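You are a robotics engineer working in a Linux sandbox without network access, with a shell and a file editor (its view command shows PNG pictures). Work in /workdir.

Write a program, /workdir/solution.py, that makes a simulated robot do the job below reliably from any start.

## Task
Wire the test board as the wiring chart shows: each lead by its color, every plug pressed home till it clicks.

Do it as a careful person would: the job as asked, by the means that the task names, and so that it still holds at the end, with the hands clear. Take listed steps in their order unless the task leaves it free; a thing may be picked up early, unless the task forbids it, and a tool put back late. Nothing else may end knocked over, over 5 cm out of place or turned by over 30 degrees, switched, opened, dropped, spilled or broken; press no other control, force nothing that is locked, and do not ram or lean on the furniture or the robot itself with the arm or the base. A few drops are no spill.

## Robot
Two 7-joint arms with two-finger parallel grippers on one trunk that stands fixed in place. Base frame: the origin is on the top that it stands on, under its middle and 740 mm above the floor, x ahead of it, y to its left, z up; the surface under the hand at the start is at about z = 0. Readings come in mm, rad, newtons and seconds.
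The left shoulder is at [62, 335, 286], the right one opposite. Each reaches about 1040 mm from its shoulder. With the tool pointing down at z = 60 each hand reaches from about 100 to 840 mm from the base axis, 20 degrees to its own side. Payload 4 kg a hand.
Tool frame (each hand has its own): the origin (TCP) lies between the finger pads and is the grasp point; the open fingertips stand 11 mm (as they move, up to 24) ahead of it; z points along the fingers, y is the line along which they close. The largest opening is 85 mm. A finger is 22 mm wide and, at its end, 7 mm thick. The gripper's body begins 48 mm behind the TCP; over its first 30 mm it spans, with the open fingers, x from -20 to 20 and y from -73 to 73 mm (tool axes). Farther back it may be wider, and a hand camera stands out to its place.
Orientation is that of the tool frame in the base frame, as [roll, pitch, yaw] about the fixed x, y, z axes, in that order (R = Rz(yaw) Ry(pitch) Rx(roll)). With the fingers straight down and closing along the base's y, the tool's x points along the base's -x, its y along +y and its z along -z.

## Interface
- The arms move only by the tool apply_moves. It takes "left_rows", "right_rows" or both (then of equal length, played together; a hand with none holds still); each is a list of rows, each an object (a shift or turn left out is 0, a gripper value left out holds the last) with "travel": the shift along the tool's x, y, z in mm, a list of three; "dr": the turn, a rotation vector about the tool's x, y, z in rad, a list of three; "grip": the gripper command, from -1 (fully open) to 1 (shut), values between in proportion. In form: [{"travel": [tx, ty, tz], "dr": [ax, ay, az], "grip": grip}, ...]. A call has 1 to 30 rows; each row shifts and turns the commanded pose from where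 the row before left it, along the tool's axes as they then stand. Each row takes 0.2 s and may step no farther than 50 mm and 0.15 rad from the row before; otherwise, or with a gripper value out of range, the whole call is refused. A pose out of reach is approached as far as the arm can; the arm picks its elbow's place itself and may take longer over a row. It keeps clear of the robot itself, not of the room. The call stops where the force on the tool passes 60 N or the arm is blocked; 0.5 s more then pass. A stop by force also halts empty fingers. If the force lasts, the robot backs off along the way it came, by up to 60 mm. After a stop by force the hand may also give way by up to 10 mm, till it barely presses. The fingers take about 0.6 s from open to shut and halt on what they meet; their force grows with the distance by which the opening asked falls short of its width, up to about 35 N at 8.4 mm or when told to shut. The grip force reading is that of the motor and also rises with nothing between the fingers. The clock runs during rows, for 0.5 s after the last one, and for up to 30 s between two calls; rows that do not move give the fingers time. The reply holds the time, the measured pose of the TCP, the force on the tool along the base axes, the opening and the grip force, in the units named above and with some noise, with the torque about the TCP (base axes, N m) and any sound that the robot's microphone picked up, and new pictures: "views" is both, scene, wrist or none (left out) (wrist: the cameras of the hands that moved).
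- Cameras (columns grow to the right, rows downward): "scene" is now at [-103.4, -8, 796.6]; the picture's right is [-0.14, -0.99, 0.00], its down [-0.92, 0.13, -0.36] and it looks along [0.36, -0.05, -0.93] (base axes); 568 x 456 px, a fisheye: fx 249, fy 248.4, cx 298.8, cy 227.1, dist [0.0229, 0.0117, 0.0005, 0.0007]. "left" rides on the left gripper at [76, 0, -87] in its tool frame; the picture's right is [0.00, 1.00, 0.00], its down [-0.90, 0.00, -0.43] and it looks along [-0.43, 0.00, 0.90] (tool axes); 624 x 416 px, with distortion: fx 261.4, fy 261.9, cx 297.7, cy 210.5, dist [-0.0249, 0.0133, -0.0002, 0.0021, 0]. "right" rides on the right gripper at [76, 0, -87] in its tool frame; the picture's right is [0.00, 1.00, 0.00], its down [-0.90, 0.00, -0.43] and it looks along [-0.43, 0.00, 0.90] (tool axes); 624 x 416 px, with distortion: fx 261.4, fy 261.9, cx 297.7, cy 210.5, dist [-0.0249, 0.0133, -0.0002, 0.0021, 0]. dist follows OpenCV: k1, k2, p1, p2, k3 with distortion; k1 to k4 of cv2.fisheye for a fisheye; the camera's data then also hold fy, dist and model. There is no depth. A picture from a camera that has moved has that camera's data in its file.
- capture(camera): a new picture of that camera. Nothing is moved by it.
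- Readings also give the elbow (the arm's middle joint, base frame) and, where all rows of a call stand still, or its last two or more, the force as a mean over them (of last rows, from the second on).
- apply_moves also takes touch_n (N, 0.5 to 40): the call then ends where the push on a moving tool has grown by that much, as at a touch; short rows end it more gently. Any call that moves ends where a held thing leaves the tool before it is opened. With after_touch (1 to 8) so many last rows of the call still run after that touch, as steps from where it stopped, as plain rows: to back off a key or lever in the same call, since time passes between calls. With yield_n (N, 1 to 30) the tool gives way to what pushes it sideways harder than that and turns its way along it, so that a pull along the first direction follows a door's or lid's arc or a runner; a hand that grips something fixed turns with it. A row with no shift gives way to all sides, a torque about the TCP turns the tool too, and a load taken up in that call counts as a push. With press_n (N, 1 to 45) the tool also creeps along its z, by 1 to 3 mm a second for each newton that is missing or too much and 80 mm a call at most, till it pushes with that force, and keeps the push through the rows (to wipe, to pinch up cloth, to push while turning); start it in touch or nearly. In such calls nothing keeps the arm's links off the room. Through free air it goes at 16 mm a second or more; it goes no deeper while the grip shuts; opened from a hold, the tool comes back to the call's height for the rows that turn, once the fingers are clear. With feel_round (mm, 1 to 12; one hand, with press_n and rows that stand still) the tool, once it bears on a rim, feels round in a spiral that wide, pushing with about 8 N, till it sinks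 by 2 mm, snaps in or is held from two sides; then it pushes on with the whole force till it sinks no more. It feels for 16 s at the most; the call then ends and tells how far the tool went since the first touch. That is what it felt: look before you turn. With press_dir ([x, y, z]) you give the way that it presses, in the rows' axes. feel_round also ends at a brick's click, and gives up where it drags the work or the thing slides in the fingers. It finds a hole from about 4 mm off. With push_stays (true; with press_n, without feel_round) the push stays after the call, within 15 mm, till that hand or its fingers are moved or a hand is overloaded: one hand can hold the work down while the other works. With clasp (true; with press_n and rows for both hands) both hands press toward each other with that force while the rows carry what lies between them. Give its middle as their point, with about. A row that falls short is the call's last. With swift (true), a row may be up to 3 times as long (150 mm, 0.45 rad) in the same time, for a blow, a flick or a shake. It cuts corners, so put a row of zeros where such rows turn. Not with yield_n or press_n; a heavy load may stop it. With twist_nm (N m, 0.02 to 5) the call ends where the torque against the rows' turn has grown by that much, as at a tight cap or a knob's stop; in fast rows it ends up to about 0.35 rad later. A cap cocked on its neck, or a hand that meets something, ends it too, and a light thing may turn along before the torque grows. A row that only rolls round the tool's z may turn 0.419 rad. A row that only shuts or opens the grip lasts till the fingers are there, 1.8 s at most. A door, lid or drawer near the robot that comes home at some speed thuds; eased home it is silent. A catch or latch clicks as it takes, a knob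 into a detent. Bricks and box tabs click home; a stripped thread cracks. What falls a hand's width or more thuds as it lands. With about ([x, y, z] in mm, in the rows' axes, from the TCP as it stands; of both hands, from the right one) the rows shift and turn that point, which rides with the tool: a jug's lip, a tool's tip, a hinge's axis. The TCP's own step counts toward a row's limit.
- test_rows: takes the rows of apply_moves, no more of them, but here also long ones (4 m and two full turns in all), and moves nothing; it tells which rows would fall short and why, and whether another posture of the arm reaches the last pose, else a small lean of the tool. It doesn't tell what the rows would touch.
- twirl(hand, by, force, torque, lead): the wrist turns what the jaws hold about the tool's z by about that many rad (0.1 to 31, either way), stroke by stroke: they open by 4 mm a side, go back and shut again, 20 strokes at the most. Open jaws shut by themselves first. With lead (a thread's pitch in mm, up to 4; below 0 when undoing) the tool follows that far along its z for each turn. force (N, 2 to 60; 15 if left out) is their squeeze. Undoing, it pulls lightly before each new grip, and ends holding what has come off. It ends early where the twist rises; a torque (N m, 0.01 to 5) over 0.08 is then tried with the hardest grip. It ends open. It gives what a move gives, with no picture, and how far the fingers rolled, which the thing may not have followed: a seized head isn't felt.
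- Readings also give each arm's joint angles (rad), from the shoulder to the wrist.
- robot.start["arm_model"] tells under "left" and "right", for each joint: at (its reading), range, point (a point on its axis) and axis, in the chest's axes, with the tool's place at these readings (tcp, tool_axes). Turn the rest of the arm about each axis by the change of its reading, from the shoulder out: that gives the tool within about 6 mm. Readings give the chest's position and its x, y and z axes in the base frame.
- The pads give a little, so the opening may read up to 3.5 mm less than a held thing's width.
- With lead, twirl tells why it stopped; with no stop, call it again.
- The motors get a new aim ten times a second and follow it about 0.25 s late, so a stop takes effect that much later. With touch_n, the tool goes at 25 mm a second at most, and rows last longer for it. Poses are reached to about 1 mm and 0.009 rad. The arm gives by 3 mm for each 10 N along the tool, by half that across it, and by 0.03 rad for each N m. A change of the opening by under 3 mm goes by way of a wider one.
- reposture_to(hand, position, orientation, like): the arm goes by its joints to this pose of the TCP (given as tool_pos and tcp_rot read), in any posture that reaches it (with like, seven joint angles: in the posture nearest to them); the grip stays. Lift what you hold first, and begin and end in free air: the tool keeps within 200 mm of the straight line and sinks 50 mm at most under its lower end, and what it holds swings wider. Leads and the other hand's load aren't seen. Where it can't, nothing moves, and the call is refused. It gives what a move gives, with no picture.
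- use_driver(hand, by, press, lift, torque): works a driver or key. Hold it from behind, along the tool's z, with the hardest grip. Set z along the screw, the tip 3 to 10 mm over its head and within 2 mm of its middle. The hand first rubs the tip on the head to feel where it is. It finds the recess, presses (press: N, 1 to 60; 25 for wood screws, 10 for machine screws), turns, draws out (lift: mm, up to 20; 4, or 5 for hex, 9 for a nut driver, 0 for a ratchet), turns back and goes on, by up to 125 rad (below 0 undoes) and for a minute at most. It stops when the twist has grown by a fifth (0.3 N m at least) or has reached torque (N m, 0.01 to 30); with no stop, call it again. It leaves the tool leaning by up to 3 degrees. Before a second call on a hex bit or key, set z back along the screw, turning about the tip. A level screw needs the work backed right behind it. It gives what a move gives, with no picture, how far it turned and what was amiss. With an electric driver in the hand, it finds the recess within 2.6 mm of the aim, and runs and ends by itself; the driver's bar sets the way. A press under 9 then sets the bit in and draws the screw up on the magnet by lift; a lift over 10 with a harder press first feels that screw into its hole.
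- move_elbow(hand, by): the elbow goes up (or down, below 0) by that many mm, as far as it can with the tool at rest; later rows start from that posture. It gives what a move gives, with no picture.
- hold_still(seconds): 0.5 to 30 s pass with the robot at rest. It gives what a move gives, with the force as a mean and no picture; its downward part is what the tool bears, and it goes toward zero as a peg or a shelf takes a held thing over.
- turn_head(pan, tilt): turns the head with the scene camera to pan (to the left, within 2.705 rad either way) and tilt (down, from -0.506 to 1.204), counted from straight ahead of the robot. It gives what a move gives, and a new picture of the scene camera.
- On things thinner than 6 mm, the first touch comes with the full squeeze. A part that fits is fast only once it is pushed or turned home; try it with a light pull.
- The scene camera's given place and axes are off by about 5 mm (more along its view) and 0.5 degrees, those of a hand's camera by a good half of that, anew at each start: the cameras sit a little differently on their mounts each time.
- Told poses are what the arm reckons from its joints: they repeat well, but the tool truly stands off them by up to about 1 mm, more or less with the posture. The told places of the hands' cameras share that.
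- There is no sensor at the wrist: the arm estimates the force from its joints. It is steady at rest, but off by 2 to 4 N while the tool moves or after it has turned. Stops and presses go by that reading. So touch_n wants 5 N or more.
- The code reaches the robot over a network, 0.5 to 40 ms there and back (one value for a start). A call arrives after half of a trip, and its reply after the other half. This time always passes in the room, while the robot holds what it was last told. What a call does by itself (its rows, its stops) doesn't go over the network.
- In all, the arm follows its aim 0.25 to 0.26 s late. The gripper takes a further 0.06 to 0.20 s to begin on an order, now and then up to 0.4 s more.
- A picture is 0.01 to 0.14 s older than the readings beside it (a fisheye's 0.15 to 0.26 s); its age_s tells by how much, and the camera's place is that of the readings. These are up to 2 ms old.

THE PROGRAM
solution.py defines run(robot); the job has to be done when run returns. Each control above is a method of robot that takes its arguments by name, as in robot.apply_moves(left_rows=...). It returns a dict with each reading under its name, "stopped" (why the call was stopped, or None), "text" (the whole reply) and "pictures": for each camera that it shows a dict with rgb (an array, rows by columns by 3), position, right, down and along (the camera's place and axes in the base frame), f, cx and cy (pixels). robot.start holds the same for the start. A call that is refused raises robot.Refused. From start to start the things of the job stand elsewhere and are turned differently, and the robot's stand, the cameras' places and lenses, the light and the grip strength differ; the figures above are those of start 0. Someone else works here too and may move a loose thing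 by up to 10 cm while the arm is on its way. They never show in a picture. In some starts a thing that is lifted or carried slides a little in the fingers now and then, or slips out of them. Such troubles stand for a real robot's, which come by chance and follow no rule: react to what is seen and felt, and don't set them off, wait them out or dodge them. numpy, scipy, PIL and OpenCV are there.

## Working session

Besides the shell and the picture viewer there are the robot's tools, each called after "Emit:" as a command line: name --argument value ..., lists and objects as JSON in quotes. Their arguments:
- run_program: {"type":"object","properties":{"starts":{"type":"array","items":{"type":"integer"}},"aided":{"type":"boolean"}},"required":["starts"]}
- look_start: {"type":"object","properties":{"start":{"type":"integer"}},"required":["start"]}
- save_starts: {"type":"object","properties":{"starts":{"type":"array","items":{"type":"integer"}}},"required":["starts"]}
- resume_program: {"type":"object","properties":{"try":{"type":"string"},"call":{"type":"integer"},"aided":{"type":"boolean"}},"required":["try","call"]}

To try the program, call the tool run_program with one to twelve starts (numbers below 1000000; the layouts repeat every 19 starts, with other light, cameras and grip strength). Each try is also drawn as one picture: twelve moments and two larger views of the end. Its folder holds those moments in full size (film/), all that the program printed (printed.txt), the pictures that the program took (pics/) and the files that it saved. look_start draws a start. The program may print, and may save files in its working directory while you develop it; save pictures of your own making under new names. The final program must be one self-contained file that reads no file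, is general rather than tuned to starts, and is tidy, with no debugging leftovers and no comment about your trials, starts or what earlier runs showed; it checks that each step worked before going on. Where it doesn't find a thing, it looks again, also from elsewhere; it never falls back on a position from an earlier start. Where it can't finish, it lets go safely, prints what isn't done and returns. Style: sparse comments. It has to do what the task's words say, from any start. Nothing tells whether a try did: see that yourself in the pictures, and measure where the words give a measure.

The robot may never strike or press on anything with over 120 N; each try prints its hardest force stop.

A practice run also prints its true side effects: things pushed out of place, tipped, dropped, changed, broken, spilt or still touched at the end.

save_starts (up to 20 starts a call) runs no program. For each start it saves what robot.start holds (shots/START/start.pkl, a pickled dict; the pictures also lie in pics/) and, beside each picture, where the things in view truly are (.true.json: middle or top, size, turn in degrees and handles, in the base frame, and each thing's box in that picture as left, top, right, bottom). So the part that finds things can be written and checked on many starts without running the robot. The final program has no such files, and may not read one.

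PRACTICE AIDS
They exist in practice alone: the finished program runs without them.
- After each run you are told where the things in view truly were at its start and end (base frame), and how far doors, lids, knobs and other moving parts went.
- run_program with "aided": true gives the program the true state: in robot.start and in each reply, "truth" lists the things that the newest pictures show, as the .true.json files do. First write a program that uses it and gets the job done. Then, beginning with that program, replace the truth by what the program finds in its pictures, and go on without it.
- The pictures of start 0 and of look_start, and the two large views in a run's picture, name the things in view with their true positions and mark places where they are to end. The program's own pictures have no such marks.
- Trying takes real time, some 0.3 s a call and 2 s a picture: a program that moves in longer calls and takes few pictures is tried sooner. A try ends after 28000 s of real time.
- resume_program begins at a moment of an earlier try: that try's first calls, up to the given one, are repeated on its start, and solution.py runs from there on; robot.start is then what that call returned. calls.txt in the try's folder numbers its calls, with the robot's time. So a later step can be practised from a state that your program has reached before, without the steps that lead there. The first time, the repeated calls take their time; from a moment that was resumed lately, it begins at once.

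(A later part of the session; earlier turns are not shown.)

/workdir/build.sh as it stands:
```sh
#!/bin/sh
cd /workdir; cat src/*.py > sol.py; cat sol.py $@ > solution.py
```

```bash
cd /workdir && ./build.sh dbg.py && cat src/d_plug.py && mkdir -p v/src013 && cp src/* v/src013/
```

```text
# ---------------------------------------------------------------- plugs

def hue_match(rgb, colour):
    r, g, b = np.moveaxis(np.log(rgb + 20), -1, 0)
    if colour == "red":
        return (r - g - abs(g - b)) / 0.55
    if colour == "yellow":
        return (g - b - 1.5 * abs(r - g)) / 0.5
    if colour == "green":
        return np.minimum(0.7 * (g - r), g - b) / 0.28
    return (b - g - 0.6 * abs(g - r)) / 0.27


def matte(view, colour, scale):
    """About 1 where a lead of that colour shows and 0 elsewhere; scale is in pixels for each mm."""
    if colour != "white":
        return np.float32(np.clip(hue_match(view.rgb, colour) - 0.15, 0, 1.1) / 0.85)
    blue = view.rgb[..., 2]
    usual = np.median(blue[view.open > 0])
    speckle = 255 * (np.indices(blue.shape).sum(0) % 2)
    ground = cv2.medianBlur(np.uint8(np.where((view.open > 0) & (blue > 0.55 * usual), blue, speckle)), 2 * int(45 * min(scale, 2)) + 1)
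    light = np.log((blue + 20) / (np.clip(ground, 0.7 * usual, 1.6 * usual) + 20))
    vivid = np.ptp(view.rgb, axis=2) / (view.rgb.max(2) + 20)
    return np.float32(np.clip((light - 0.04) / 0.38, 0, 1.3)) * ramp(vivid, 0.33, 0.22)


def plug_edges():
    """Points on the body's edges with each edge's direction and the normals of its two faces."""
    rows = []
    for along, one, two in ((X, Y, Z), (Y, X, Z), (Z, X, Y)):
        for a in (one, -one):
            for b in (two, -two):
                shares = (-0.75, -0.25, 0.25, 0.75) if along[0] else (-0.65, 0.65)
                rows += [((a + b + share * along) * BODY, along, a, b) for share in shares]
    return np.moveaxis(np.array(rows), 1, 0)


def plug_contour(eyes, colour, edges=plug_edges()):
    """A plug's outline from each eye, in its own frame: points, tangents, outward directions and weights."""
    points, tangents, a, b = edges
    sight = unit(eyes[:, None] - points)
    across = np.cross(tangents, sight)
    weights = norm(across) * (((sight * a).sum(-1) > 0) != ((sight * b).sum(-1) > 0))
    if colour == "white":
        weights = weights * np.where(a[:, 0] > 0, 0.0, np.where(a[:, 0] < 0, 2.0, 1.0))
    outward = unit(across) * np.sign((across * (a + b)).sum(-1))[..., None]
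    rounding = 1.3 * (abs(outward).sum(-1, keepdims=True) - 1)
    depth, radius = np.repeat([[-17.0, -19.5, -22.0, -27.0], [3.4, 3.0, 2.6, 2.0]], 2, 1)
    side = np.cross(X, unit(eyes))[:, None] * np.tile([1, -1], 4)[:, None]
    sleeve = depth[:, None] * X + radius[:, None] * unit(side)
    return (np.concatenate([points - rounding * outward, sleeve], 1), np.r_[tangents, [X] * 8],
            np.concatenate([outward, unit(side)], 1), np.concatenate([weights, 0.8 * norm(side) ** 2], 1))


def plug_scores(view, image, colour, places, turns, margin):
    """How well plugs at these poses match a matte, and how much of each is in view."""
    points, _, outward, weights = plug_contour(np.einsum("ni,nij->nj", view.pose.p - places, turns), colour)
    inner, outer = (view.project(places[:, None] + (points + d * outward) @ turns.transpose(0, 2, 1)) for d in (-margin, margin))
    seen = weights * (np.minimum(sample(view.open, inner), sample(view.open, outer)) > 0.99)
    contrast = np.minimum(sample(image, inner) - sample(image, outer), 0.8) / 0.8
    solid = np.minimum(sample(image, view.project(places)) / 0.5, 1)
    return solid * (seen * contrast).sum(1) / weights.sum(1), seen.sum(1) / weights.sum(1)


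def fit_plug(views, mattes, colour, pose, prior, spans=(4, 3, 2, 1.5)):
    def misses(step):
        moved = pose.nudged(step)
        return np.concatenate([((view.project(moved(points)) - pixels) * normals).sum(1) * weights
                               for view, (points, pixels, normals, weights) in zip(views, steps)] + [prior(moved)])

    for span in spans:
        steps = []
        for view, image in zip(views, mattes):
            (points,), tangents, (outward,), (weights,) = plug_contour(pose.local(view.pose.p)[None], colour)
            pixels, normals, clear = find_steps(view, image, pose(points), tangents @ pose.R.T, outward @ pose.R.T,
                                                np.clip(span * view.scale(pose.p), 1, 12))
            steps.append((points, pixels, normals, np.sqrt(weights) * ramp(clear, 0.06, 0.3)))
        pose = pose.nudged(least_squares(misses, np.zeros(6), loss="soft_l1", f_scale=0.7,
                                         x_scale=(1, 1, 1, 0.1, 0.1, 0.1), max_nfev=12).x)
    return pose


def rest_height(pose):
    up = abs(pose.R[2])
    return max(up @ BODY, up @ (23, 2.5, 3))


def lying(pose):
    """How unlike a plug that lies on one of its faces a pose is."""
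    up, lowest = pose.R[2], pose.p[2] - rest_height(pose)
    return np.array([2 * min(lowest, 0), lowest / 12 + 2 * np.tanh(lowest / 3), 5 * up[0], 5 * up[1] * up[2]])


def trace_lead(views, mattes, plug, steps):
    """Follows the cable from a plug in steps of 6 mm: its points, and how clearly each shows."""
    ring = np.radians(np.arange(0, 360, 45))
    bends = np.r_[[[0, 0]], 0.13 * np.c_[np.cos(ring), np.sin(ring)], 0.3 * np.c_[np.cos(ring), np.sin(ring)]]
    paths, shows, totals = plug([[(-17, 0, 0), (-23, 0, 0)]]), np.zeros((1, 0)), np.zeros(1)
    for _ in range(steps):
        along = unit(paths[:, -1] - paths[:, -2])
        across = unit(np.cross(along, (0.01, 0.02, 1)))
        ways = unit(along[:, None] + bends @ np.stack([across, np.cross(along, across)], 1))
        points = paths[:, -1:] + 6 * ways
        ridges = []
        for view, image in zip(views, mattes):
            aside = 5 * unit(np.cross(ways, points - view.pose.p))
            middle, one, other = (sample(image, view.project(points + d)) for d in (0, aside, -aside))
            ridges.append(np.where(view.sees(points), ramp(middle - (one + other) / 2, 0, 0.6), 0.3))
        show = (np.min(ridges, 0) + np.mean(ridges, 0)) / 2
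        total = (totals[:, None] + show - 2.5 * norm(bends) ** 2 + np.minimum(points[..., 2], 0)).ravel()
        order = np.argsort(-total)
        distinct = np.unique(np.round(points.reshape(-1, 3)[order] / 1.5), axis=0, return_index=True)[1]
        parent, bend = np.divmod(order[np.sort(distinct)[:40]], len(bends))
        paths = np.concatenate([paths[parent], points[parent, bend][:, None]], 1)
        shows, totals = np.c_[shows[parent], show[parent, bend]], total[parent * len(bends) + bend]
    return paths[0, 2:], shows[0]


def find_plugs(views, colour, allowed):
    """Poses of the plugs of one colour that the last view shows where allowed(points) holds, the clearest first."""
    def scores(places, turns, margin):
        score, seen = np.array([plug_scores(v, m, colour, places, turns, margin) for v, m in zip(views, mattes)]).sum(0)
        return score / np.maximum(seen, 0.6 + 0.2 * len(views))

    mattes = [matte(view, colour, view.focal[0] / view.pose.p[2]) for view in views]
    view, heights = views[-1], (7, 12, 19, 27, 35, 43, 51, 60)
    pixels = np.moveaxis(np.indices(view.open.shape)[::-1], 0, -1)
    thick = ndimage.distance_transform_edt(mattes[-1] * view.open > 0.35)
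    pixels, thick = pixels[thick > 2], thick[thick > 2]
    if not len(pixels):
        return []
    ground = view.at_height(pixels, BODY[2])
    thick = thick * view.pose.local(ground)[:, 2] / view.focal[0]
    order = [k for k in np.argsort(-thick) if 4.5 < thick[k] < 18]
    seeds = pixels[order][np.unique(np.round(ground[order, :2] / 4), axis=0, return_index=True)[1]]
    places = np.concatenate([view.at_height(seeds, z) for z in heights]) if len(seeds) else np.zeros((0, 3))
    places = places[allowed(places)]
    for other, image in zip(views, mattes):
        places = places[~other.sees(places) | (sample(cv2.blur(image, (3, 3)), other.project(places)) > 0.35)]
    if not len(places):
        return []
    turns = turn(Z, np.arange(0, 360, 15.0))
    table = np.array([scores(places, np.broadcast_to(R, (len(places), 3, 3)), 3.0) for R in turns]) - places[:, 2] / 600
    found, left = [], table.max(0)
    for _ in range(8):
        k = left.argmax()
        if left[k] < 0.25:
            break
        for R in turn(Z, [0, 180]) @ turns[table[:, k].argmax()]:
            pose = fit_plug(views, mattes, colour, Pose(places[k], R), lying)
            cable = trace_lead(views, mattes, pose, 6)[1].mean()
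            found.append((scores(pose.p[None], pose.R[None], 1.8)[0] * (0.5 + 0.5 * ramp(cable, 0.1, 0.6)), pose))
        left[norm(np.cross(places - places[k], unit(places[k] - view.pose.p))) < 9] = 0
    plugs = []
    for score, pose in sorted(found, key=lambda f: -f[0]):
        sight = unit(pose.p - view.pose.p)
        if score > 0.25 and allowed(pose.p[None])[0] and all(norm(np.cross(pose.p - other.p, sight)) > 13 for _, other in plugs):
            plugs.append((score, pose))
    return plugs


def standing_plug(views, mattes, colour, board, name):
    """How clearly a plug of this colour stands in a socket, and how far it stands above its home."""
    yaws = (0, 30, 60, 90, 120, 150) if name in ROUND_SOCKETS else (0,)
    x, y, proud, yaw = np.array(list(product((-1.5, 0, 1.5), (-1.5, 0, 1.5), range(-2, 11), yaws))).T
    places, turns = board(SOCKETS[name] + np.c_[x, y, BODY[0] + proud]), board.R @ turn(Z, yaw) @ turn(Y, 90)
    score, seen = np.sum([plug_scores(v, m, colour, places, turns, 1.8) for v, m in zip(views, mattes)], 0)
    score = score / np.maximum(seen, 1)
    return score.max(), proud[score > score.max() - 0.03].mean()
```

Emit:
run_program --starts '[0,3,4,6,8,9,10,14]' --aided true

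```text
start 0: the program ran to its end; ended at 170 s after 67 calls; force stops 0; side effects: wire red lead a is still touched; picture: runs/013_start0/film.png
truly, at the start (base frame, mm): red lead middle [346.0, -381.0, 3.0]; red plug middle [233.0, -376.0, 7.0], turned -104.0 degrees; yellow lead middle [353.0, 284.0, 3.0]; yellow plug middle [242.0, 256.0, 7.0], turned -65.0 degrees; yellow plug middle [259.0, 217.0, 7.0], turned -65.0 degrees; green lead middle [245.0, -233.0, 3.0]; green plug middle [161.0, -152.0, 7.0], turned -96.0 degrees; green plug middle [157.0, -194.0, 7.0], turned -96.0 degrees; blue lead middle [240.0, 205.0, 9.0]; blue plug middle [133.0, 246.0, 7.0], turned -99.0 degrees; blue plug middle [127.0, 204.0, 7.0], turned -99.0 degrees; white lead middle [248.0, -389.0, 4.0]; wiring chart middle [612.0, -21.0, 133.0], turned -87.0 degrees
truly, at the end (base frame, mm): red lead middle [345.0, -375.0, 21.0]; red plug middle [243.0, -335.0, 70.0], turned -103.0 degrees; red plug middle [233.0, -376.0, 7.0], turned -104.0 degrees; yellow lead middle [353.0, 284.0, 3.0]; yellow plug middle [242.0, 256.0, 7.0], turned -65.0 degrees; yellow plug middle [259.0, 217.0, 7.0], turned -65.0 degrees; green lead middle [245.0, -233.0, 3.0]; green plug middle [161.0, -152.0, 7.0], turned -96.0 degrees; green plug middle [157.0, -194.0, 7.0], turned -96.0 degrees; blue lead middle [240.0, 205.0, 9.0]; blue plug middle [133.0, 246.0, 7.0], turned -99.0 degrees; blue plug middle [127.0, 204.0, 7.0], turned -99.0 degrees; white lead middle [248.0, -387.0, 4.0]; white plug middle [137.0, -379.0, 7.0], turned -79.0 degrees; white plug middle [138.0, -422.0, 7.0], turned -86.0 degrees; green gear middle [240.0, 550.0, 6.0], turned 46.0 degrees
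places
    effort = norm(spots - arm.pose(carried.p)) / 70 + np.minimum(cover(spots[:, None] * (1, 1, 0.4) + around).sum(1) / 2, 3)
                                                                 ~~~~~^^^^^^^^^^^^^^^^^^^^^^^^^^^^^^^^^^^^^^^
  File "solution.py", line 1141, in cover
    return np.where(seen[:, None], votes, 1).min(0).max(0) * seen.any(0)
           ~~~~~~~~^^^^^^^^^^^^^^^^^^^^^^^^^
ValueError: operands could not be broadcast together with shapes (3,1,175,135) (2,5,175,135) ()

start 3: the program ran to its end; ended at 1148 s after 573 calls; force stops 0; side effects: wire yellow lead b is still touched; picture: runs/013_start3/film.png
truly, at the start (base frame, mm): red lead middle [284.0, -265.0, 3.0]; red plug middle [178.0, -226.0, 7.0], turned -100.0 degrees; red plug middle [171.0, -267.0, 7.0], turned -100.0 degrees; yellow lead middle [303.0, 198.0, 12.0]; yellow plug middle [197.0, 167.0, 7.0], turned -66.0 degrees; yellow plug middle [214.0, 129.0, 7.0], turned -65.0 degrees; green lead middle [286.0, -209.0, 15.0]; green plug middle [207.0, -131.0, 7.0], turned -84.0 degrees; green plug middle [212.0, -173.0, 7.0], turned -83.0 degrees; blue lead middle [362.0, 266.0, 3.0]; blue plug middle [261.0, 322.0, 7.0], turned -109.0 degrees; blue plug middle [248.0, 282.0, 7.0], turned -109.0 degrees; white lead middle [237.0, -455.0, 3.0]; white plug middle [161.0, -369.0, 7.0], turned -128.0 degrees; wiring chart middle [606.0, 21.0, 133.0], turned -91.0 degrees
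truly, at the end (base frame, mm): red lead middle [397.0, -17.0, 70.0]; red plug middle [324.0, -84.0, 54.0], turned -150.0 degrees; red plug middle [432.0, -57.0, 57.0], turned 0.0 degrees; yellow lead middle [385.0, 67.0, 100.0]; yellow plug middle [302.0, 9.0, 54.0], turned -90.0 degrees; yellow plug middle [307.0, 111.0, 158.0], turned 90.0 degrees; green lead middle [297.0, -123.0, 81.0]; green plug middle [235.0, -173.0, 13.0], turned 79.0 degrees; green plug middle [315.0, -183.0, 56.0], turned 90.0 degrees; blue lead middle [335.0, 108.0, 73.0]; blue plug middle [355.0, 40.0, 53.0], turned -90.0 degrees; blue plug middle [420.0, 117.0, 56.0], turned 89.0 degrees; white lead middle [417.0, -122.0, 122.0]; white plug middle [420.0, -170.0, 49.0], turned 90.0 degrees; white plug middle [355.0, -52.0, 54.0], turned -90.0 degrees; wiring chart middle [606.0, 21.0, 133.0], turned -91.0 degrees
g_places
    effort = norm(spots - arm.pose(carried.p)) / 70 + np.minimum(cover(spots[:, None] * (1, 1, 0.4) + around).sum(1) / 2, 3)
                                                                 ~~~~~^^^^^^^^^^^^^^^^^^^^^^^^^^^^^^^^^^^^^^^
  File "solution.py", line 1141, in cover
    return np.where(seen[:, None], votes, 1).min(0).max(0) * seen.any(0)
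           ~~~~~~~~^^^^^^^^^^^^^^^^^^^^^^^^^
ValueError: operands could not be broadcast together with shapes (3,1,92,135) (2,5,92,135) ()

start 4: the program ran to its end; ended at 156 s after 67 calls; force stops 0; side effects: wire red lead a is still touched; picture: runs/013_start4/film.png
truly, at the start (base frame, mm): red lead middle [274.0, -160.0, 3.0]; red plug middle [158.0, -156.0, 7.0], turned -67.0 degrees; red plug middle [174.0, -194.0, 7.0], turned -67.0 degrees; yellow lead middle [414.0, 317.0, 3.0]; yellow plug middle [301.0, 339.0, 7.0], turned -90.0 degrees; yellow plug middle [301.0, 297.0, 7.0], turned -90.0 degrees; green lead middle [240.0, -137.0, 5.0]; green plug middle [148.0, -68.0, 7.0], turned -113.0 degrees; green plug middle [131.0, -106.0, 7.0], turned -113.0 degrees; blue lead middle [253.0, 349.0, 3.0]; white lead middle [270.0, -377.0, 3.0]; white plug middle [162.0, -337.0, 7.0], turned -100.0 degrees; wiring chart middle [609.0, 88.0, 133.0], turned -86.0 degrees; lift motor middle [325.0, 530.0, 17.0], turned -86.0 degrees
truly, at the end (base frame, mm): red lead middle [269.0, -157.0, 19.0]; red plug middle [157.0, -155.0, 73.0], turned -67.0 degrees; red plug middle [174.0, -194.0, 7.0], turned -67.0 degrees; yellow lead middle [414.0, 317.0, 3.0]; yellow plug middle [301.0, 339.0, 7.0], turned -90.0 degrees; yellow plug middle [301.0, 297.0, 7.0], turned -90.0 degrees; green lead middle [240.0, -130.0, 25.0]; green plug middle [148.0, -68.0, 7.0], turned -113.0 degrees; green plug middle [131.0, -104.0, 10.0], turned -107.0 degrees; blue lead middle [253.0, 349.0, 3.0]; white lead middle [270.0, -377.0, 3.0]; white plug middle [162.0, -337.0, 7.0], turned -100.0 degrees; white plug middle [155.0, -379.0, 7.0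], turned -100.0 degrees; green gear middle [240.0, 650.0, 6.0], turned 46.0 degrees; red gear middle [240.0, 555.0, 6.0], turned 97.0 degrees; brass pinion middle [320.0, 660.0, 12.0], turned 29.0 degrees
places
    effort = norm(spots - arm.pose(carried.p)) / 70 + np.minimum(cover(spots[:, None] * (1, 1, 0.4) + around).sum(1) / 2, 3)
                                                                 ~~~~~^^^^^^^^^^^^^^^^^^^^^^^^^^^^^^^^^^^^^^^
  File "solution.py", line 1141, in cover
    return np.where(seen[:, None], votes, 1).min(0).max(0) * seen.any(0)
           ~~~~~~~~^^^^^^^^^^^^^^^^^^^^^^^^^
ValueError: operands could not be broadcast together with shapes (3,1,153,135) (2,5,153,135) ()

start 6: the program ran to its end; ended at 351 s after 154 calls; force stops 0; side effects: none; picture: runs/013_start6/film.png
truly, at the start (base frame, mm): red lead middle [349.0, -417.0, 3.0]; red plug middle [238.0, -395.0, 7.0], turned -91.0 degrees; red plug middle [237.0, -437.0, 7.0], turned -91.0 degrees; yellow lead middle [339.0, 167.0, 3.0]; yellow plug middle [230.0, 198.0, 7.0], turned -98.0 degrees; yellow plug middle [224.0, 157.0, 7.0], turned -98.0 degrees; green lead middle [148.0, -285.0, 3.0]; green plug middle [125.0, -171.0, 7.0], turned -128.0 degrees; green plug middle [99.0, -204.0, 7.0], turned -128.0 degrees; blue lead middle [155.0, 201.0, 3.0]; blue plug middle [57.0, 201.0, 7.0], turned -105.0 degrees; blue plug middle [46.0, 161.0, 7.0], turned -105.0 degrees; white lead middle [189.0, -462.0, 3.0]; wiring chart middle [517.0, -125.0, 133.0], turned -90.0 degrees
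truly, at the end (base frame, mm): red lead middle [283.0, -84.0, 66.0]; yellow lead middle [339.0, 167.0, 3.0]; yellow plug middle [230.0, 198.0, 7.0], turned -98.0 degrees; yellow plug middle [224.0, 157.0, 7.0], turned -98.0 degrees; green lead middle [148.0, -285.0, 3.0]; green plug middle [125.0, -171.0, 7.0], turned -128.0 degrees; green plug middle [99.0, -204.0, 7.0], turned -128.0 degrees; blue lead middle [155.0, 201.0, 3.0]; blue plug middle [57.0, 201.0, 7.0], turned -105.0 degrees; blue plug middle [46.0, 161.0, 7.0], turned -105.0 degrees; white lead middle [189.0, -462.0, 3.0]; white plug middle [72.0, -460.0, 7.0], turned -58.0 degrees; white plug middle [94.0, -495.0, 7.0], turned -58.0 degrees; black pinion middle [220.0, 450.0, 6.0], turned 80.0 degrees; cover plate middle [310.0, 447.0, 20.0], turned -90.0 degrees; plate rest middle [310.0, 445.0, 7.0], turned -90.0 degrees
0.  1.]', '0.92 [ 47.5 161.5   6.8] h-14 [0. 0. 1.]']
[310 #142]  plans PORT 5 ['l 3.3 b0.0 (46, 1.3) 32', 'l 3.3 b0.0 (46, 1.3) 32']
The blue lead: the left hand can't get to [ 59. 159.  91.]: no way is free.
Stopped: the left camera can't get a view.
Not done: yellow plug in LEFT MOTOR, yellow plug in PORT 2, green plug in RIGHT MOTOR, green plug in PORT 3, blue plug in INTAKE MOTOR, blue plug in PORT 5, white plug in BUMP SWITCH, white plug in PORT 8
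[350 #153] END 2 cpu 59 ['snap', 'snap']

start 8: the program ran to its end; ended at 228 s after 103 calls; force stops 0; side effects: wire red lead b is still touched; picture: runs/013_start8/film.png
truly, at the start (base frame, mm): red lead middle [449.0, -268.0, 3.0]; red plug middle [336.0, -256.0, 7.0], turned -86.0 degrees; red plug middle [339.0, -298.0, 7.0], turned -86.0 degrees; yellow lead middle [234.0, 291.0, 3.0]; yellow plug middle [134.0, 256.0, 7.0], turned -77.0 degrees; yellow plug middle [143.0, 215.0, 7.0], turned -77.0 degrees; green lead middle [306.0, -234.0, 3.0]; green plug middle [222.0, -155.0, 7.0], turned -123.0 degrees; green plug middle [199.0, -190.0, 7.0], turned -123.0 degrees; blue lead middle [256.0, 462.0, 3.0]; white lead middle [315.0, -308.0, 3.0]; white plug middle [219.0, -258.0, 7.0], turned -65.0 degrees; white plug middle [237.0, -296.0, 7.0], turned -65.0 degrees; wiring chart middle [614.0, 118.0, 133.0], turned -90.0 degrees; lift motor middle [325.0, 530.0, 17.0], turned -86.0 degrees
truly, at the end (base frame, mm): red lead middle [381.0, -106.0, 95.0]; red plug middle [336.0, -274.0, 77.0], turned -13.0 degrees; yellow lead middle [234.0, 291.0, 3.0]; yellow plug middle [134.0, 256.0, 7.0], turned -77.0 degrees; yellow plug middle [143.0, 215.0, 7.0], turned -77.0 degrees; green lead middle [307.0, -231.0, 3.0]; green plug middle [222.0, -155.0, 7.0], turned -123.0 degrees; green plug middle [199.0, -190.0, 7.0], turned -123.0 degrees; blue lead middle [256.0, 462.0, 3.0]; white lead middle [315.0, -308.0, 3.0]; white plug middle [219.0, -258.0, 7.0], turned -65.0 degrees; white plug middle [237.0, -296.0, 7.0], turned -65.0 degrees; green gear middle [240.0, 650.0, 6.0], turned 46.0 degrees; red gear middle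 [240.0, 555.0, 6.0], turned 97.0 degrees; brass pinion middle [320.0, 660.0, 12.0], turned 29.0 degrees; black pinion middle [320.0, 600.0, 6.0], turned 80.0 degrees
places
    effort = norm(spots - arm.pose(carried.p)) / 70 + np.minimum(cover(spots[:, None] * (1, 1, 0.4) + around).sum(1) / 2, 3)
                                                                 ~~~~~^^^^^^^^^^^^^^^^^^^^^^^^^^^^^^^^^^^^^^^
  File "solution.py", line 1141, in cover
    return np.where(seen[:, None], votes, 1).min(0).max(0) * seen.any(0)
           ~~~~~~~~^^^^^^^^^^^^^^^^^^^^^^^^^
ValueError: operands could not be broadcast together with shapes (3,1,111,135) (2,5,111,135) ()

start 9: the program ran to its end; ended at 1241 s after 628 calls; force stops 0; side effects: wire green lead a is still touched; picture: runs/013_start9/film.png
truly, at the start (base frame, mm): red lead middle [229.0, -326.0, 3.0]; red plug middle [130.0, -274.0, 7.0], turned -69.0 degrees; red plug middle [145.0, -314.0, 7.0], turned -69.0 degrees; yellow lead middle [285.0, 173.0, 3.0]; yellow plug middle [171.0, 191.0, 7.0], turned -88.0 degrees; yellow plug middle [172.0, 149.0, 7.0], turned -88.0 degrees; green lead middle [398.0, -299.0, 3.0]; green plug middle [281.0, -288.0, 7.0], turned -76.0 degrees; green plug middle [291.0, -329.0, 7.0], turned -76.0 degrees; blue lead middle [192.0, 159.0, 5.0]; blue plug middle [76.0, 151.0, 7.0], turned -71.0 degrees; blue plug middle [90.0, 111.0, 7.0], turned -71.0 degrees; white lead middle [267.0, -431.0, 3.0]; wiring chart middle [524.0, -48.0, 133.0], turned -89.0 degrees
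truly, at the end (base frame, mm): red lead middle [201.0, -211.0, 82.0]; red plug middle [172.0, -271.0, 8.0], turned 18.0 degrees; yellow lead middle [293.0, -3.0, 87.0]; yellow plug middle [252.0, -40.0, 54.0], turned -90.0 degrees; yellow plug middle [265.0, 67.0, 56.0], turned 90.0 degrees; green lead middle [290.0, -129.0, 101.0]; green plug middle [251.0, -73.0, 162.0], turned -91.0 degrees; green plug middle [266.0, -232.0, 57.0], turned 90.0 degrees; blue lead middle [385.0, 7.0, 80.0]; blue plug middle [369.0, 67.0, 56.0], turned -90.0 degrees; blue plug middle [305.0, -10.0, 53.0], turned 90.0 degrees; white lead middle [318.0, -135.0, 78.0]; white plug middle [305.0, -103.0, 53.0], turned 89.0 degrees; wiring chart middle [524.0, -48.0, 133.0], turned -89.0 degrees
places
    effort = norm(spots - arm.pose(carried.p)) / 70 + np.minimum(cover(spots[:, None] * (1, 1, 0.4) + around).sum(1) / 2, 3)
                                                                 ~~~~~^^^^^^^^^^^^^^^^^^^^^^^^^^^^^^^^^^^^^^^
  File "solution.py", line 1141, in cover
    return np.where(seen[:, None], votes, 1).min(0).max(0) * seen.any(0)
           ~~~~~~~~^^^^^^^^^^^^^^^^^^^^^^^^^
ValueError: operands could not be broadcast together with shapes (3,1,130,135) (2,5,130,135) ()

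start 10: the program ran to its end; ended at 1161 s after 602 calls; force stops 0; side effects: none; picture: runs/013_start10/film.png
truly, at the start (base frame, mm): red lead middle [449.0, -257.0, 3.0]; red plug middle [336.0, -253.0, 7.0], turned -81.0 degrees; red plug middle [342.0, -294.0, 7.0], turned -81.0 degrees; yellow lead middle [263.0, 305.0, 3.0]; yellow plug middle [163.0, 339.0, 7.0], turned -116.0 degrees; yellow plug middle [145.0, 301.0, 7.0], turned -116.0 degrees; green lead middle [463.0, -141.0, 3.0]; green plug middle [345.0, -145.0, 7.0], turned -60.0 degrees; green plug middle [366.0, -182.0, 7.0], turned -60.0 degrees; blue lead middle [427.0, 482.0, 3.0]; blue plug middle [315.0, 459.0, 7.0], turned -68.0 degrees; blue plug middle [331.0, 420.0, 7.0], turned -68.0 degrees; white lead middle [247.0, -256.0, 3.0]; white plug middle [137.0, -217.0, 7.0], turned -89.0 degrees; white plug middle [138.0, -259.0, 7.0], turned -89.0 degrees; wiring chart middle [587.0, 156.0, 133.0], turned -94.0 degrees
truly, at the end (base frame, mm): red lead middle [378.0, -2.0, 58.0]; red plug middle [324.0, 17.0, 55.0], turned 91.0 degrees; red plug middle [432.0, 42.0, 57.0], turned 121.0 degrees; yellow lead middle [363.0, 163.0, 109.0]; yellow plug middle [302.0, 110.0, 53.0], turned -90.0 degrees; yellow plug middle [315.0, 217.0, 56.0], turned 90.0 degrees; green lead middle [270.0, -22.0, 82.0]; blue lead middle [349.0, 230.0, 79.0]; blue plug middle [355.0, 140.0, 53.0], turned -90.0 degrees; blue plug middle [420.0, 217.0, 56.0], turned 89.0 degrees; white lead middle [349.0, -52.0, 78.0]; white plug middle [420.0, -70.0, 49.0], turned -90.0 degrees; white plug middle [355.0, 46.0, 53.0], turned -90.0 degrees; green gear middle [240.0, 650.0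, 6.0], turned 46.0 degrees; red gear middle [240.0, 555.0, 6.0], turned 97.0 degrees; brass pinion middle [320.0, 660.0, 12.0], turned 29.0 degrees
597] review BATTERY 0.91 0.3
[1150 #597] review POWER 0.95 0.5
[1150 #597] review LEFT MOTOR 0.75 -1.5
[1150 #597] review PORT 2 0.78 2.8
[1150 #597] review RIGHT MOTOR 0.97 0.3
[1150 #597] review PORT 3 0.92 2.5
[1150 #597] review INTAKE MOTOR 0.92 1.7
[1150 #597] review PORT 5 0.59 0.1
[1150 #597] review BUMP SWITCH 0.49 0.8
[1150 #597] review PORT 8 0.75 0.5
Not done: red plug in POWER
[1160 #601] END 10 cpu 82 ['snap', 'snap', 'snap', 'snap', 'snap', 'snap', 'snap', 'snap', 'snap', 'snap']

start 14: the program ran to its end; ended at 1214 s after 637 calls; force stops 0; side effects: none; picture: runs/013_start14/film.png
truly, at the start (base frame, mm): red lead middle [495.0, -347.0, 3.0]; red plug middle [380.0, -333.0, 7.0], turned -67.0 degrees; red plug middle [396.0, -372.0, 7.0], turned -67.0 degrees; yellow lead middle [240.0, 295.0, 3.0]; yellow plug middle [135.0, 247.0, 7.0], turned -55.0 degrees; yellow plug middle [160.0, 212.0, 7.0], turned -55.0 degrees; green lead middle [302.0, -252.0, 3.0]; green plug middle [186.0, -241.0, 7.0], turned -79.0 degrees; green plug middle [194.0, -283.0, 7.0], turned -79.0 degrees; blue lead middle [446.0, 356.0, 3.0]; blue plug middle [336.0, 325.0, 7.0], turned -64.0 degrees; blue plug middle [354.0, 287.0, 7.0], turned -64.0 degrees; white lead middle [322.0, -539.0, 3.0]; white plug middle [248.0, -451.0, 7.0], turned -129.0 degrees; wiring chart middle [592.0, -113.0, 133.0], turned -83.0 degrees
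truly, at the end (base frame, mm): red lead middle [378.0, -4.0, 95.0]; red plug middle [325.0, -84.0, 55.0], turned -89.0 degrees; red plug middle [431.0, -58.0, 58.0], turned 31.0 degrees; yellow lead middle [257.0, 80.0, 62.0]; yellow plug middle [302.0, 10.0, 53.0], turned -91.0 degrees; yellow plug middle [316.0, 117.0, 56.0], turned 90.0 degrees; green lead middle [299.0, -115.0, 149.0]; green plug middle [315.0, -183.0, 56.0], turned 90.0 degrees; green plug middle [301.0, -22.0, 53.0], turned -90.0 degrees; blue lead middle [378.0, 134.0, 119.0]; blue plug middle [355.0, 40.0, 53.0], turned -90.0 degrees; blue plug middle [420.0, 117.0, 56.0], turned -90.0 degrees; white lead middle [499.0, -176.0, 73.0]; white plug middle [420.0, -170.0, 49.0], turned -90.0 degrees; white plug middle [511.0, -305.0, 10.0], turned 89.0 degrees; green gear middle [240.0, 550.0, 6.0], turned 46.0 degrees
ew BATTERY 0.91 1.5
[1203 #632] review POWER 0.68 2.8
[1203 #632] review LEFT MOTOR 0.86 1.5
[1203 #632] review PORT 2 0.85 0.5
[1203 #632] review RIGHT MOTOR 0.89 3.0
[1203 #632] review PORT 3 0.77 2.5
[1203 #632] review INTAKE MOTOR 0.93 1.0
[1203 #632] review PORT 5 0.28 2.1
[1203 #632] review BUMP SWITCH 0.69 0.5
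[1203 #632] review PORT 8 0.09 3.1
Not done: white plug in PORT 8
[1213 #636] END 9 cpu 101 ['snap', 'snap', 'snap', 'snap', 'snap', 'snap', 'snap', 'snap', 'snap', 'pop', 'snap']
```

```bash
cd /workdir; for s in 0 4 8 6; do echo "=== $s"; grep -v '^ *$' runs/013_start$s/printed.txt | cut -c1-260 | grep -v '^  File\|^    [a-z~^]\|^Trace\|^During' | tail -n +3; done
```

```text
=== 0
[151 #55] inspect r red []
[154 #57] inspect r red ['0.97 [ 232.4 -376.7    7.1] h-13 [0. 0. 1.]', '0.96 [ 242.4 -335.5    6.6] h-14 [ 0. -0.  1.]']
[154 #57]  plans POWER ['r 2.5 b0.4 (46, 1.3) 32', 'r 2.1 b0.2 (46, 1.3) 32']
[162 #61]  hover 1.00 [ 242.6 -335.     5.6] h-14 [-0.  0.  1.] ([243.0, -335.0, 7.0], -14.0, 90)
[168 #66]  held gap 16.1 [-8.2 -0.  23.5] 39.0 tilt 85 true [-7.1  0.1 22.9] 90 -103.0
The red lead: the plug can't be stood upright for POWER.
<run_path>.Trouble: the plug can't be stood upright for POWER
         ~~~~^^^^^^^
       ~~~~~~~~~~~~^^^^^^^^^^^^^^^^^^^^^^^^^^^
                               ~~~^^^^^^^^^^^^^^^^^^^^^^^^^^^^^^^^^^^^^^^^^^^^^^^^^^^^^^^^^^^^^^^^^^^^^^^^^^^^^^^
                                                                 ~~~~~^^^^^^^^^^^^^^^^^^^^^^^^^^^^^^^^^^^^^^^
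           ~~~~~~~~^^^^^^^^^^^^^^^^^^^^^^^^^
ValueError: operands could not be broadcast together with shapes (3,1,175,135) (2,5,175,135) () 
=== 4
[137 #55] inspect r red []
[143 #58] inspect r red ['0.96 [ 174.  -193.9    6.7] h22 [ 0. -0.  1.]', '0.96 [ 157.6 -154.8    6.5] h22 [ 0. -0.  1.]']
[143 #58]  plans POWER ['r 1.8 b0.0 (46, 1.3) 32', 'r 1.8 b0.0 (46, 1.3) 32']
[148 #61]  hover 1.00 [ 158.1 -154.9    7. ] h22 [ 0. -0.  1.] ([158.0, -156.0, 7.0], 23.0, 90)
[155 #66]  held gap 16.1 [-7.  -0.  22.5] 39.0 tilt 85 true [-4.5 -0.  21.9] 90 -67.0
The red lead: the plug can't be stood upright for POWER.
<run_path>.Trouble: the plug can't be stood upright for POWER
         ~~~~^^^^^^^
       ~~~~~~~~~~~~^^^^^^^^^^^^^^^^^^^^^^^^^^^
                               ~~~^^^^^^^^^^^^^^^^^^^^^^^^^^^^^^^^^^^^^^^^^^^^^^^^^^^^^^^^^^^^^^^^^^^^^^^^^^^^^^^
                                                                 ~~~~~^^^^^^^^^^^^^^^^^^^^^^^^^^^^^^^^^^^^^^^
           ~~~~~~~~^^^^^^^^^^^^^^^^^^^^^^^^^
ValueError: operands could not be broadcast together with shapes (3,1,153,135) (2,5,153,135) () 
=== 8
[143 #55] inspect r red []
[148 #58] inspect r red ['0.96 [ 337.3 -256.7    7. ] h5 [ 0. -0.  1.]', '0.94 [ 339.9 -298.7    7.7] h3 [ 0.  -0.1  1. ]']
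[148 #58]  plans POWER ['r 3.0 b0.3 (46, 1.3) 32', 'r 4.1 b1.3 (46, 1.3) 32']
[157 #62]  hover 1.00 [ 337.3 -256.6    7.1] h4 [ 0. -0.  1.] ([336.0, -256.0, 7.0], 4.0, 89)
[164 #67]  held gap 16.1 [-4.8 -0.  22.3] 39.0 tilt 85 true [-3.8  0.4 22.1] 89 -85.0
[169 #69]  station [ -21.2 -137.    71. ] 0 w0.1
    [4.5 1.  2.1] 7.5[178 #76]  held gap 16.1 [-7.6 -0.  21.1] -0.5 tilt 24 true [-6.7  0.3 21.8] 34 -90.0
[182 #78]  held gap 16.1 [-7.  -0.  21.6] -3.0 tilt 2 true [-6.4  0.4 21.1] 10 -90.0
[185 #80]  held gap 16.1 [-7.  -0.  21.6] -0.5 tilt 3 true [-6.1  0.1 21.9] 12 -90.0
[188 #82]   push [-2.  -1.   5.2] [ 3.4  1.  -1.2] None  the force on the tool changed
[190 #83]   push [-1.4 -1.1  0.3] [-0.7 -2.7 20.1] snap 
[191 #84]   push [-1.1 -1.2 -0.1] [-0.6 -2.6 19.8] None 
[198 #89] SEATED ('POWER', 'red')
[203 #92] inspect r red []
[208 #94] inspect r red ['0.96 [ 335.7 -275.4   11.1] h77 [-0.3  0.1  0.9]']
[208 #94]  plans BATTERY ['r 5.2 b2.3 (46, 5) 32']
[220 #97]  hover 1.00 [ 335.6 -275.5   11.1] h77 [-0.3  0.1  0.9] ([335.0, -274.0, 12.0], 76.0, 70)
[226 #102]  held gap 16.1 [-8.4 -0.  24.1] 54.0 tilt 80 true [-8.9 -0.  22.2] 74 -13.0
The red lead: the plug can't be stood upright for BATTERY.
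<run_path>.Trouble: the plug can't be stood upright for BATTERY
         ~~~~^^^^^^^
       ~~~~~~~~~~~~^^^^^^^^^^^^^^^^^^^^^^^^^^^
                               ~~~^^^^^^^^^^^^^^^^^^^^^^^^^^^^^^^^^^^^^^^^^^^^^^^^^^^^^^^^^^^^^^^^^^^^^^^^^^^^^^^
                                                                 ~~~~~^^^^^^^^^^^^^^^^^^^^^^^^^^^^^^^^^^^^^^^
           ~~~~~~~~^^^^^^^^^^^^^^^^^^^^^^^^^
ValueError: operands could not be broadcast together with shapes (3,1,111,135) (2,5,111,135) () 
=== 6
[155 #58] inspect r red []
[158 #60] inspect r red ['0.97 [ 237.8 -396.7    7.1] h-0 [ 0. -0.  1.]', '0.95 [ 237.  -438.4    7.3] h-2 [ 0.  -0.1  1. ]', '0.53 [ 251.  -438.6    7.3] h-2 [ 0.1 -0.   1. ]']
[158 #60]  plans POWER ['r 3.1 b0.0 (38, 1.3) 32', 'r 2.7 b0.0 (46, 1.3) 32']
[165 #64]  hover 1.00 [ 237.9 -396.4    6.8] h-0 [0. 0. 1.] ([238.0, -395.0, 7.0], -1.0, 90)
[171 #69]  held gap 16.1 [-5.6 -0.  23.2] 49.5 tilt 88 true [-4.4  0.5 23. ] 91 -91.0
[178 #71]  station [ 12.  -42.   66.9] 0 w0.2
    [ 3.5  2.1 -0.3] 8.4[187 #78]  held gap 16.1 [-8.8 -0.  21.1] 2.0 tilt 27 true [-7.3  0.1 21.7] 31 -90.0
[191 #80]  held gap 16.1 [-8.8 -0.  21.1] -0.5 tilt 3 true [-6.8 -0.1 21.2] 4 -90.0
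[193 #82]  held gap 16.1 [-8.8 -0.  21.1] -0.5 tilt 0 true [-7.2 -0.3 21.2] 6 -90.0
[195 #84]   push [-0.1 -0.7  8.9] [-1.9 -0.6  1.3] None  the force on the tool changed
[201 #85]   push [-2.9 -1.  -0.2] [-2.9  0.   3.6] snap  it sank and bears again, or i
[202 #86]   push [-2.9 -1.  -0.4] [-4.6 -1.6 19.6] None 
[209 #91] SEATED ('POWER', 'red')
[215 #95] inspect r red []
[220 #97] inspect r red ['0.81 [ 268.5 -316.    11.9] h37 [-0.4 -0.   0.9]']
[220 #97]  plans BATTERY ['r 1.6 b0.0 (46, 1.3) 32']
[231 #101]  hover 1.00 [ 268.  -315.3   10.6] h43 [-0.3  0.   1. ] ([269.0, -314.0, 9.0], 43.0, 79)
[237 #106]  held gap 16.1 [-7.  -0.  22.5] 46.5 tilt 77 true [-6.5  0.5 21.5] 79 -47.0
[247 #108]  station [ 78.  -55.9  68.5] -90 w0.0
    [ 0.6 -0.8 -0.4] 8.1[257 #115]  held gap 16.1 [-10.3  -0.   19.8] -0.5 tilt 24 true [-9.2 -1.1 22.2] 31 -180.0
[261 #118]  held gap 16.1 [-10.6  -0.   21.4] -3.0 tilt 2 true [-8.6 -0.5 21.2] 7 -180.0
[263 #120]  held gap 16.1 [-10.6  -0.   21.4] -3.0 tilt 0 true [-8.2 -1.2 21.3] 9 -180.0
[266 #122]   push [-0.   0.2  8.7] [ 0.8  1.7 -0.4] None  the force on the tool changed
[273 #123]   push [-4.2 -0.7 -0.1] [ 3.6  2.4 -1.8] snap  it sank and bears again, or i
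[274 #124]   push [-2.4 -0.7 -1.4] [ 0.9  2.1 16.5] None 
[281 #129] SEATED ('BATTERY', 'red')
[295 #136] inspect l blue []
[310 #142] inspect l blue ['0.93 [ 58.2 202.3   7. ] h-15 [-0.  0.  1.]', '0.92 [ 47.5 161.5   6.8] h-14 [0. 0. 1.]']
[310 #142]  plans PORT 5 ['l 3.3 b0.0 (46, 1.3) 32', 'l 3.3 b0.0 (46, 1.3) 32']
The blue lead: the left hand can't get to [ 59. 159.  91.]: no way is free.
Stopped: the left camera can't get a view.
Not done: yellow plug in LEFT MOTOR, yellow plug in PORT 2, green plug in RIGHT MOTOR, green plug in PORT 3, blue plug in INTAKE MOTOR, blue plug in PORT 5, white plug in BUMP SWITCH, white plug in PORT 8
[350 #153] END 2 cpu 59 ['snap', 'snap']
```

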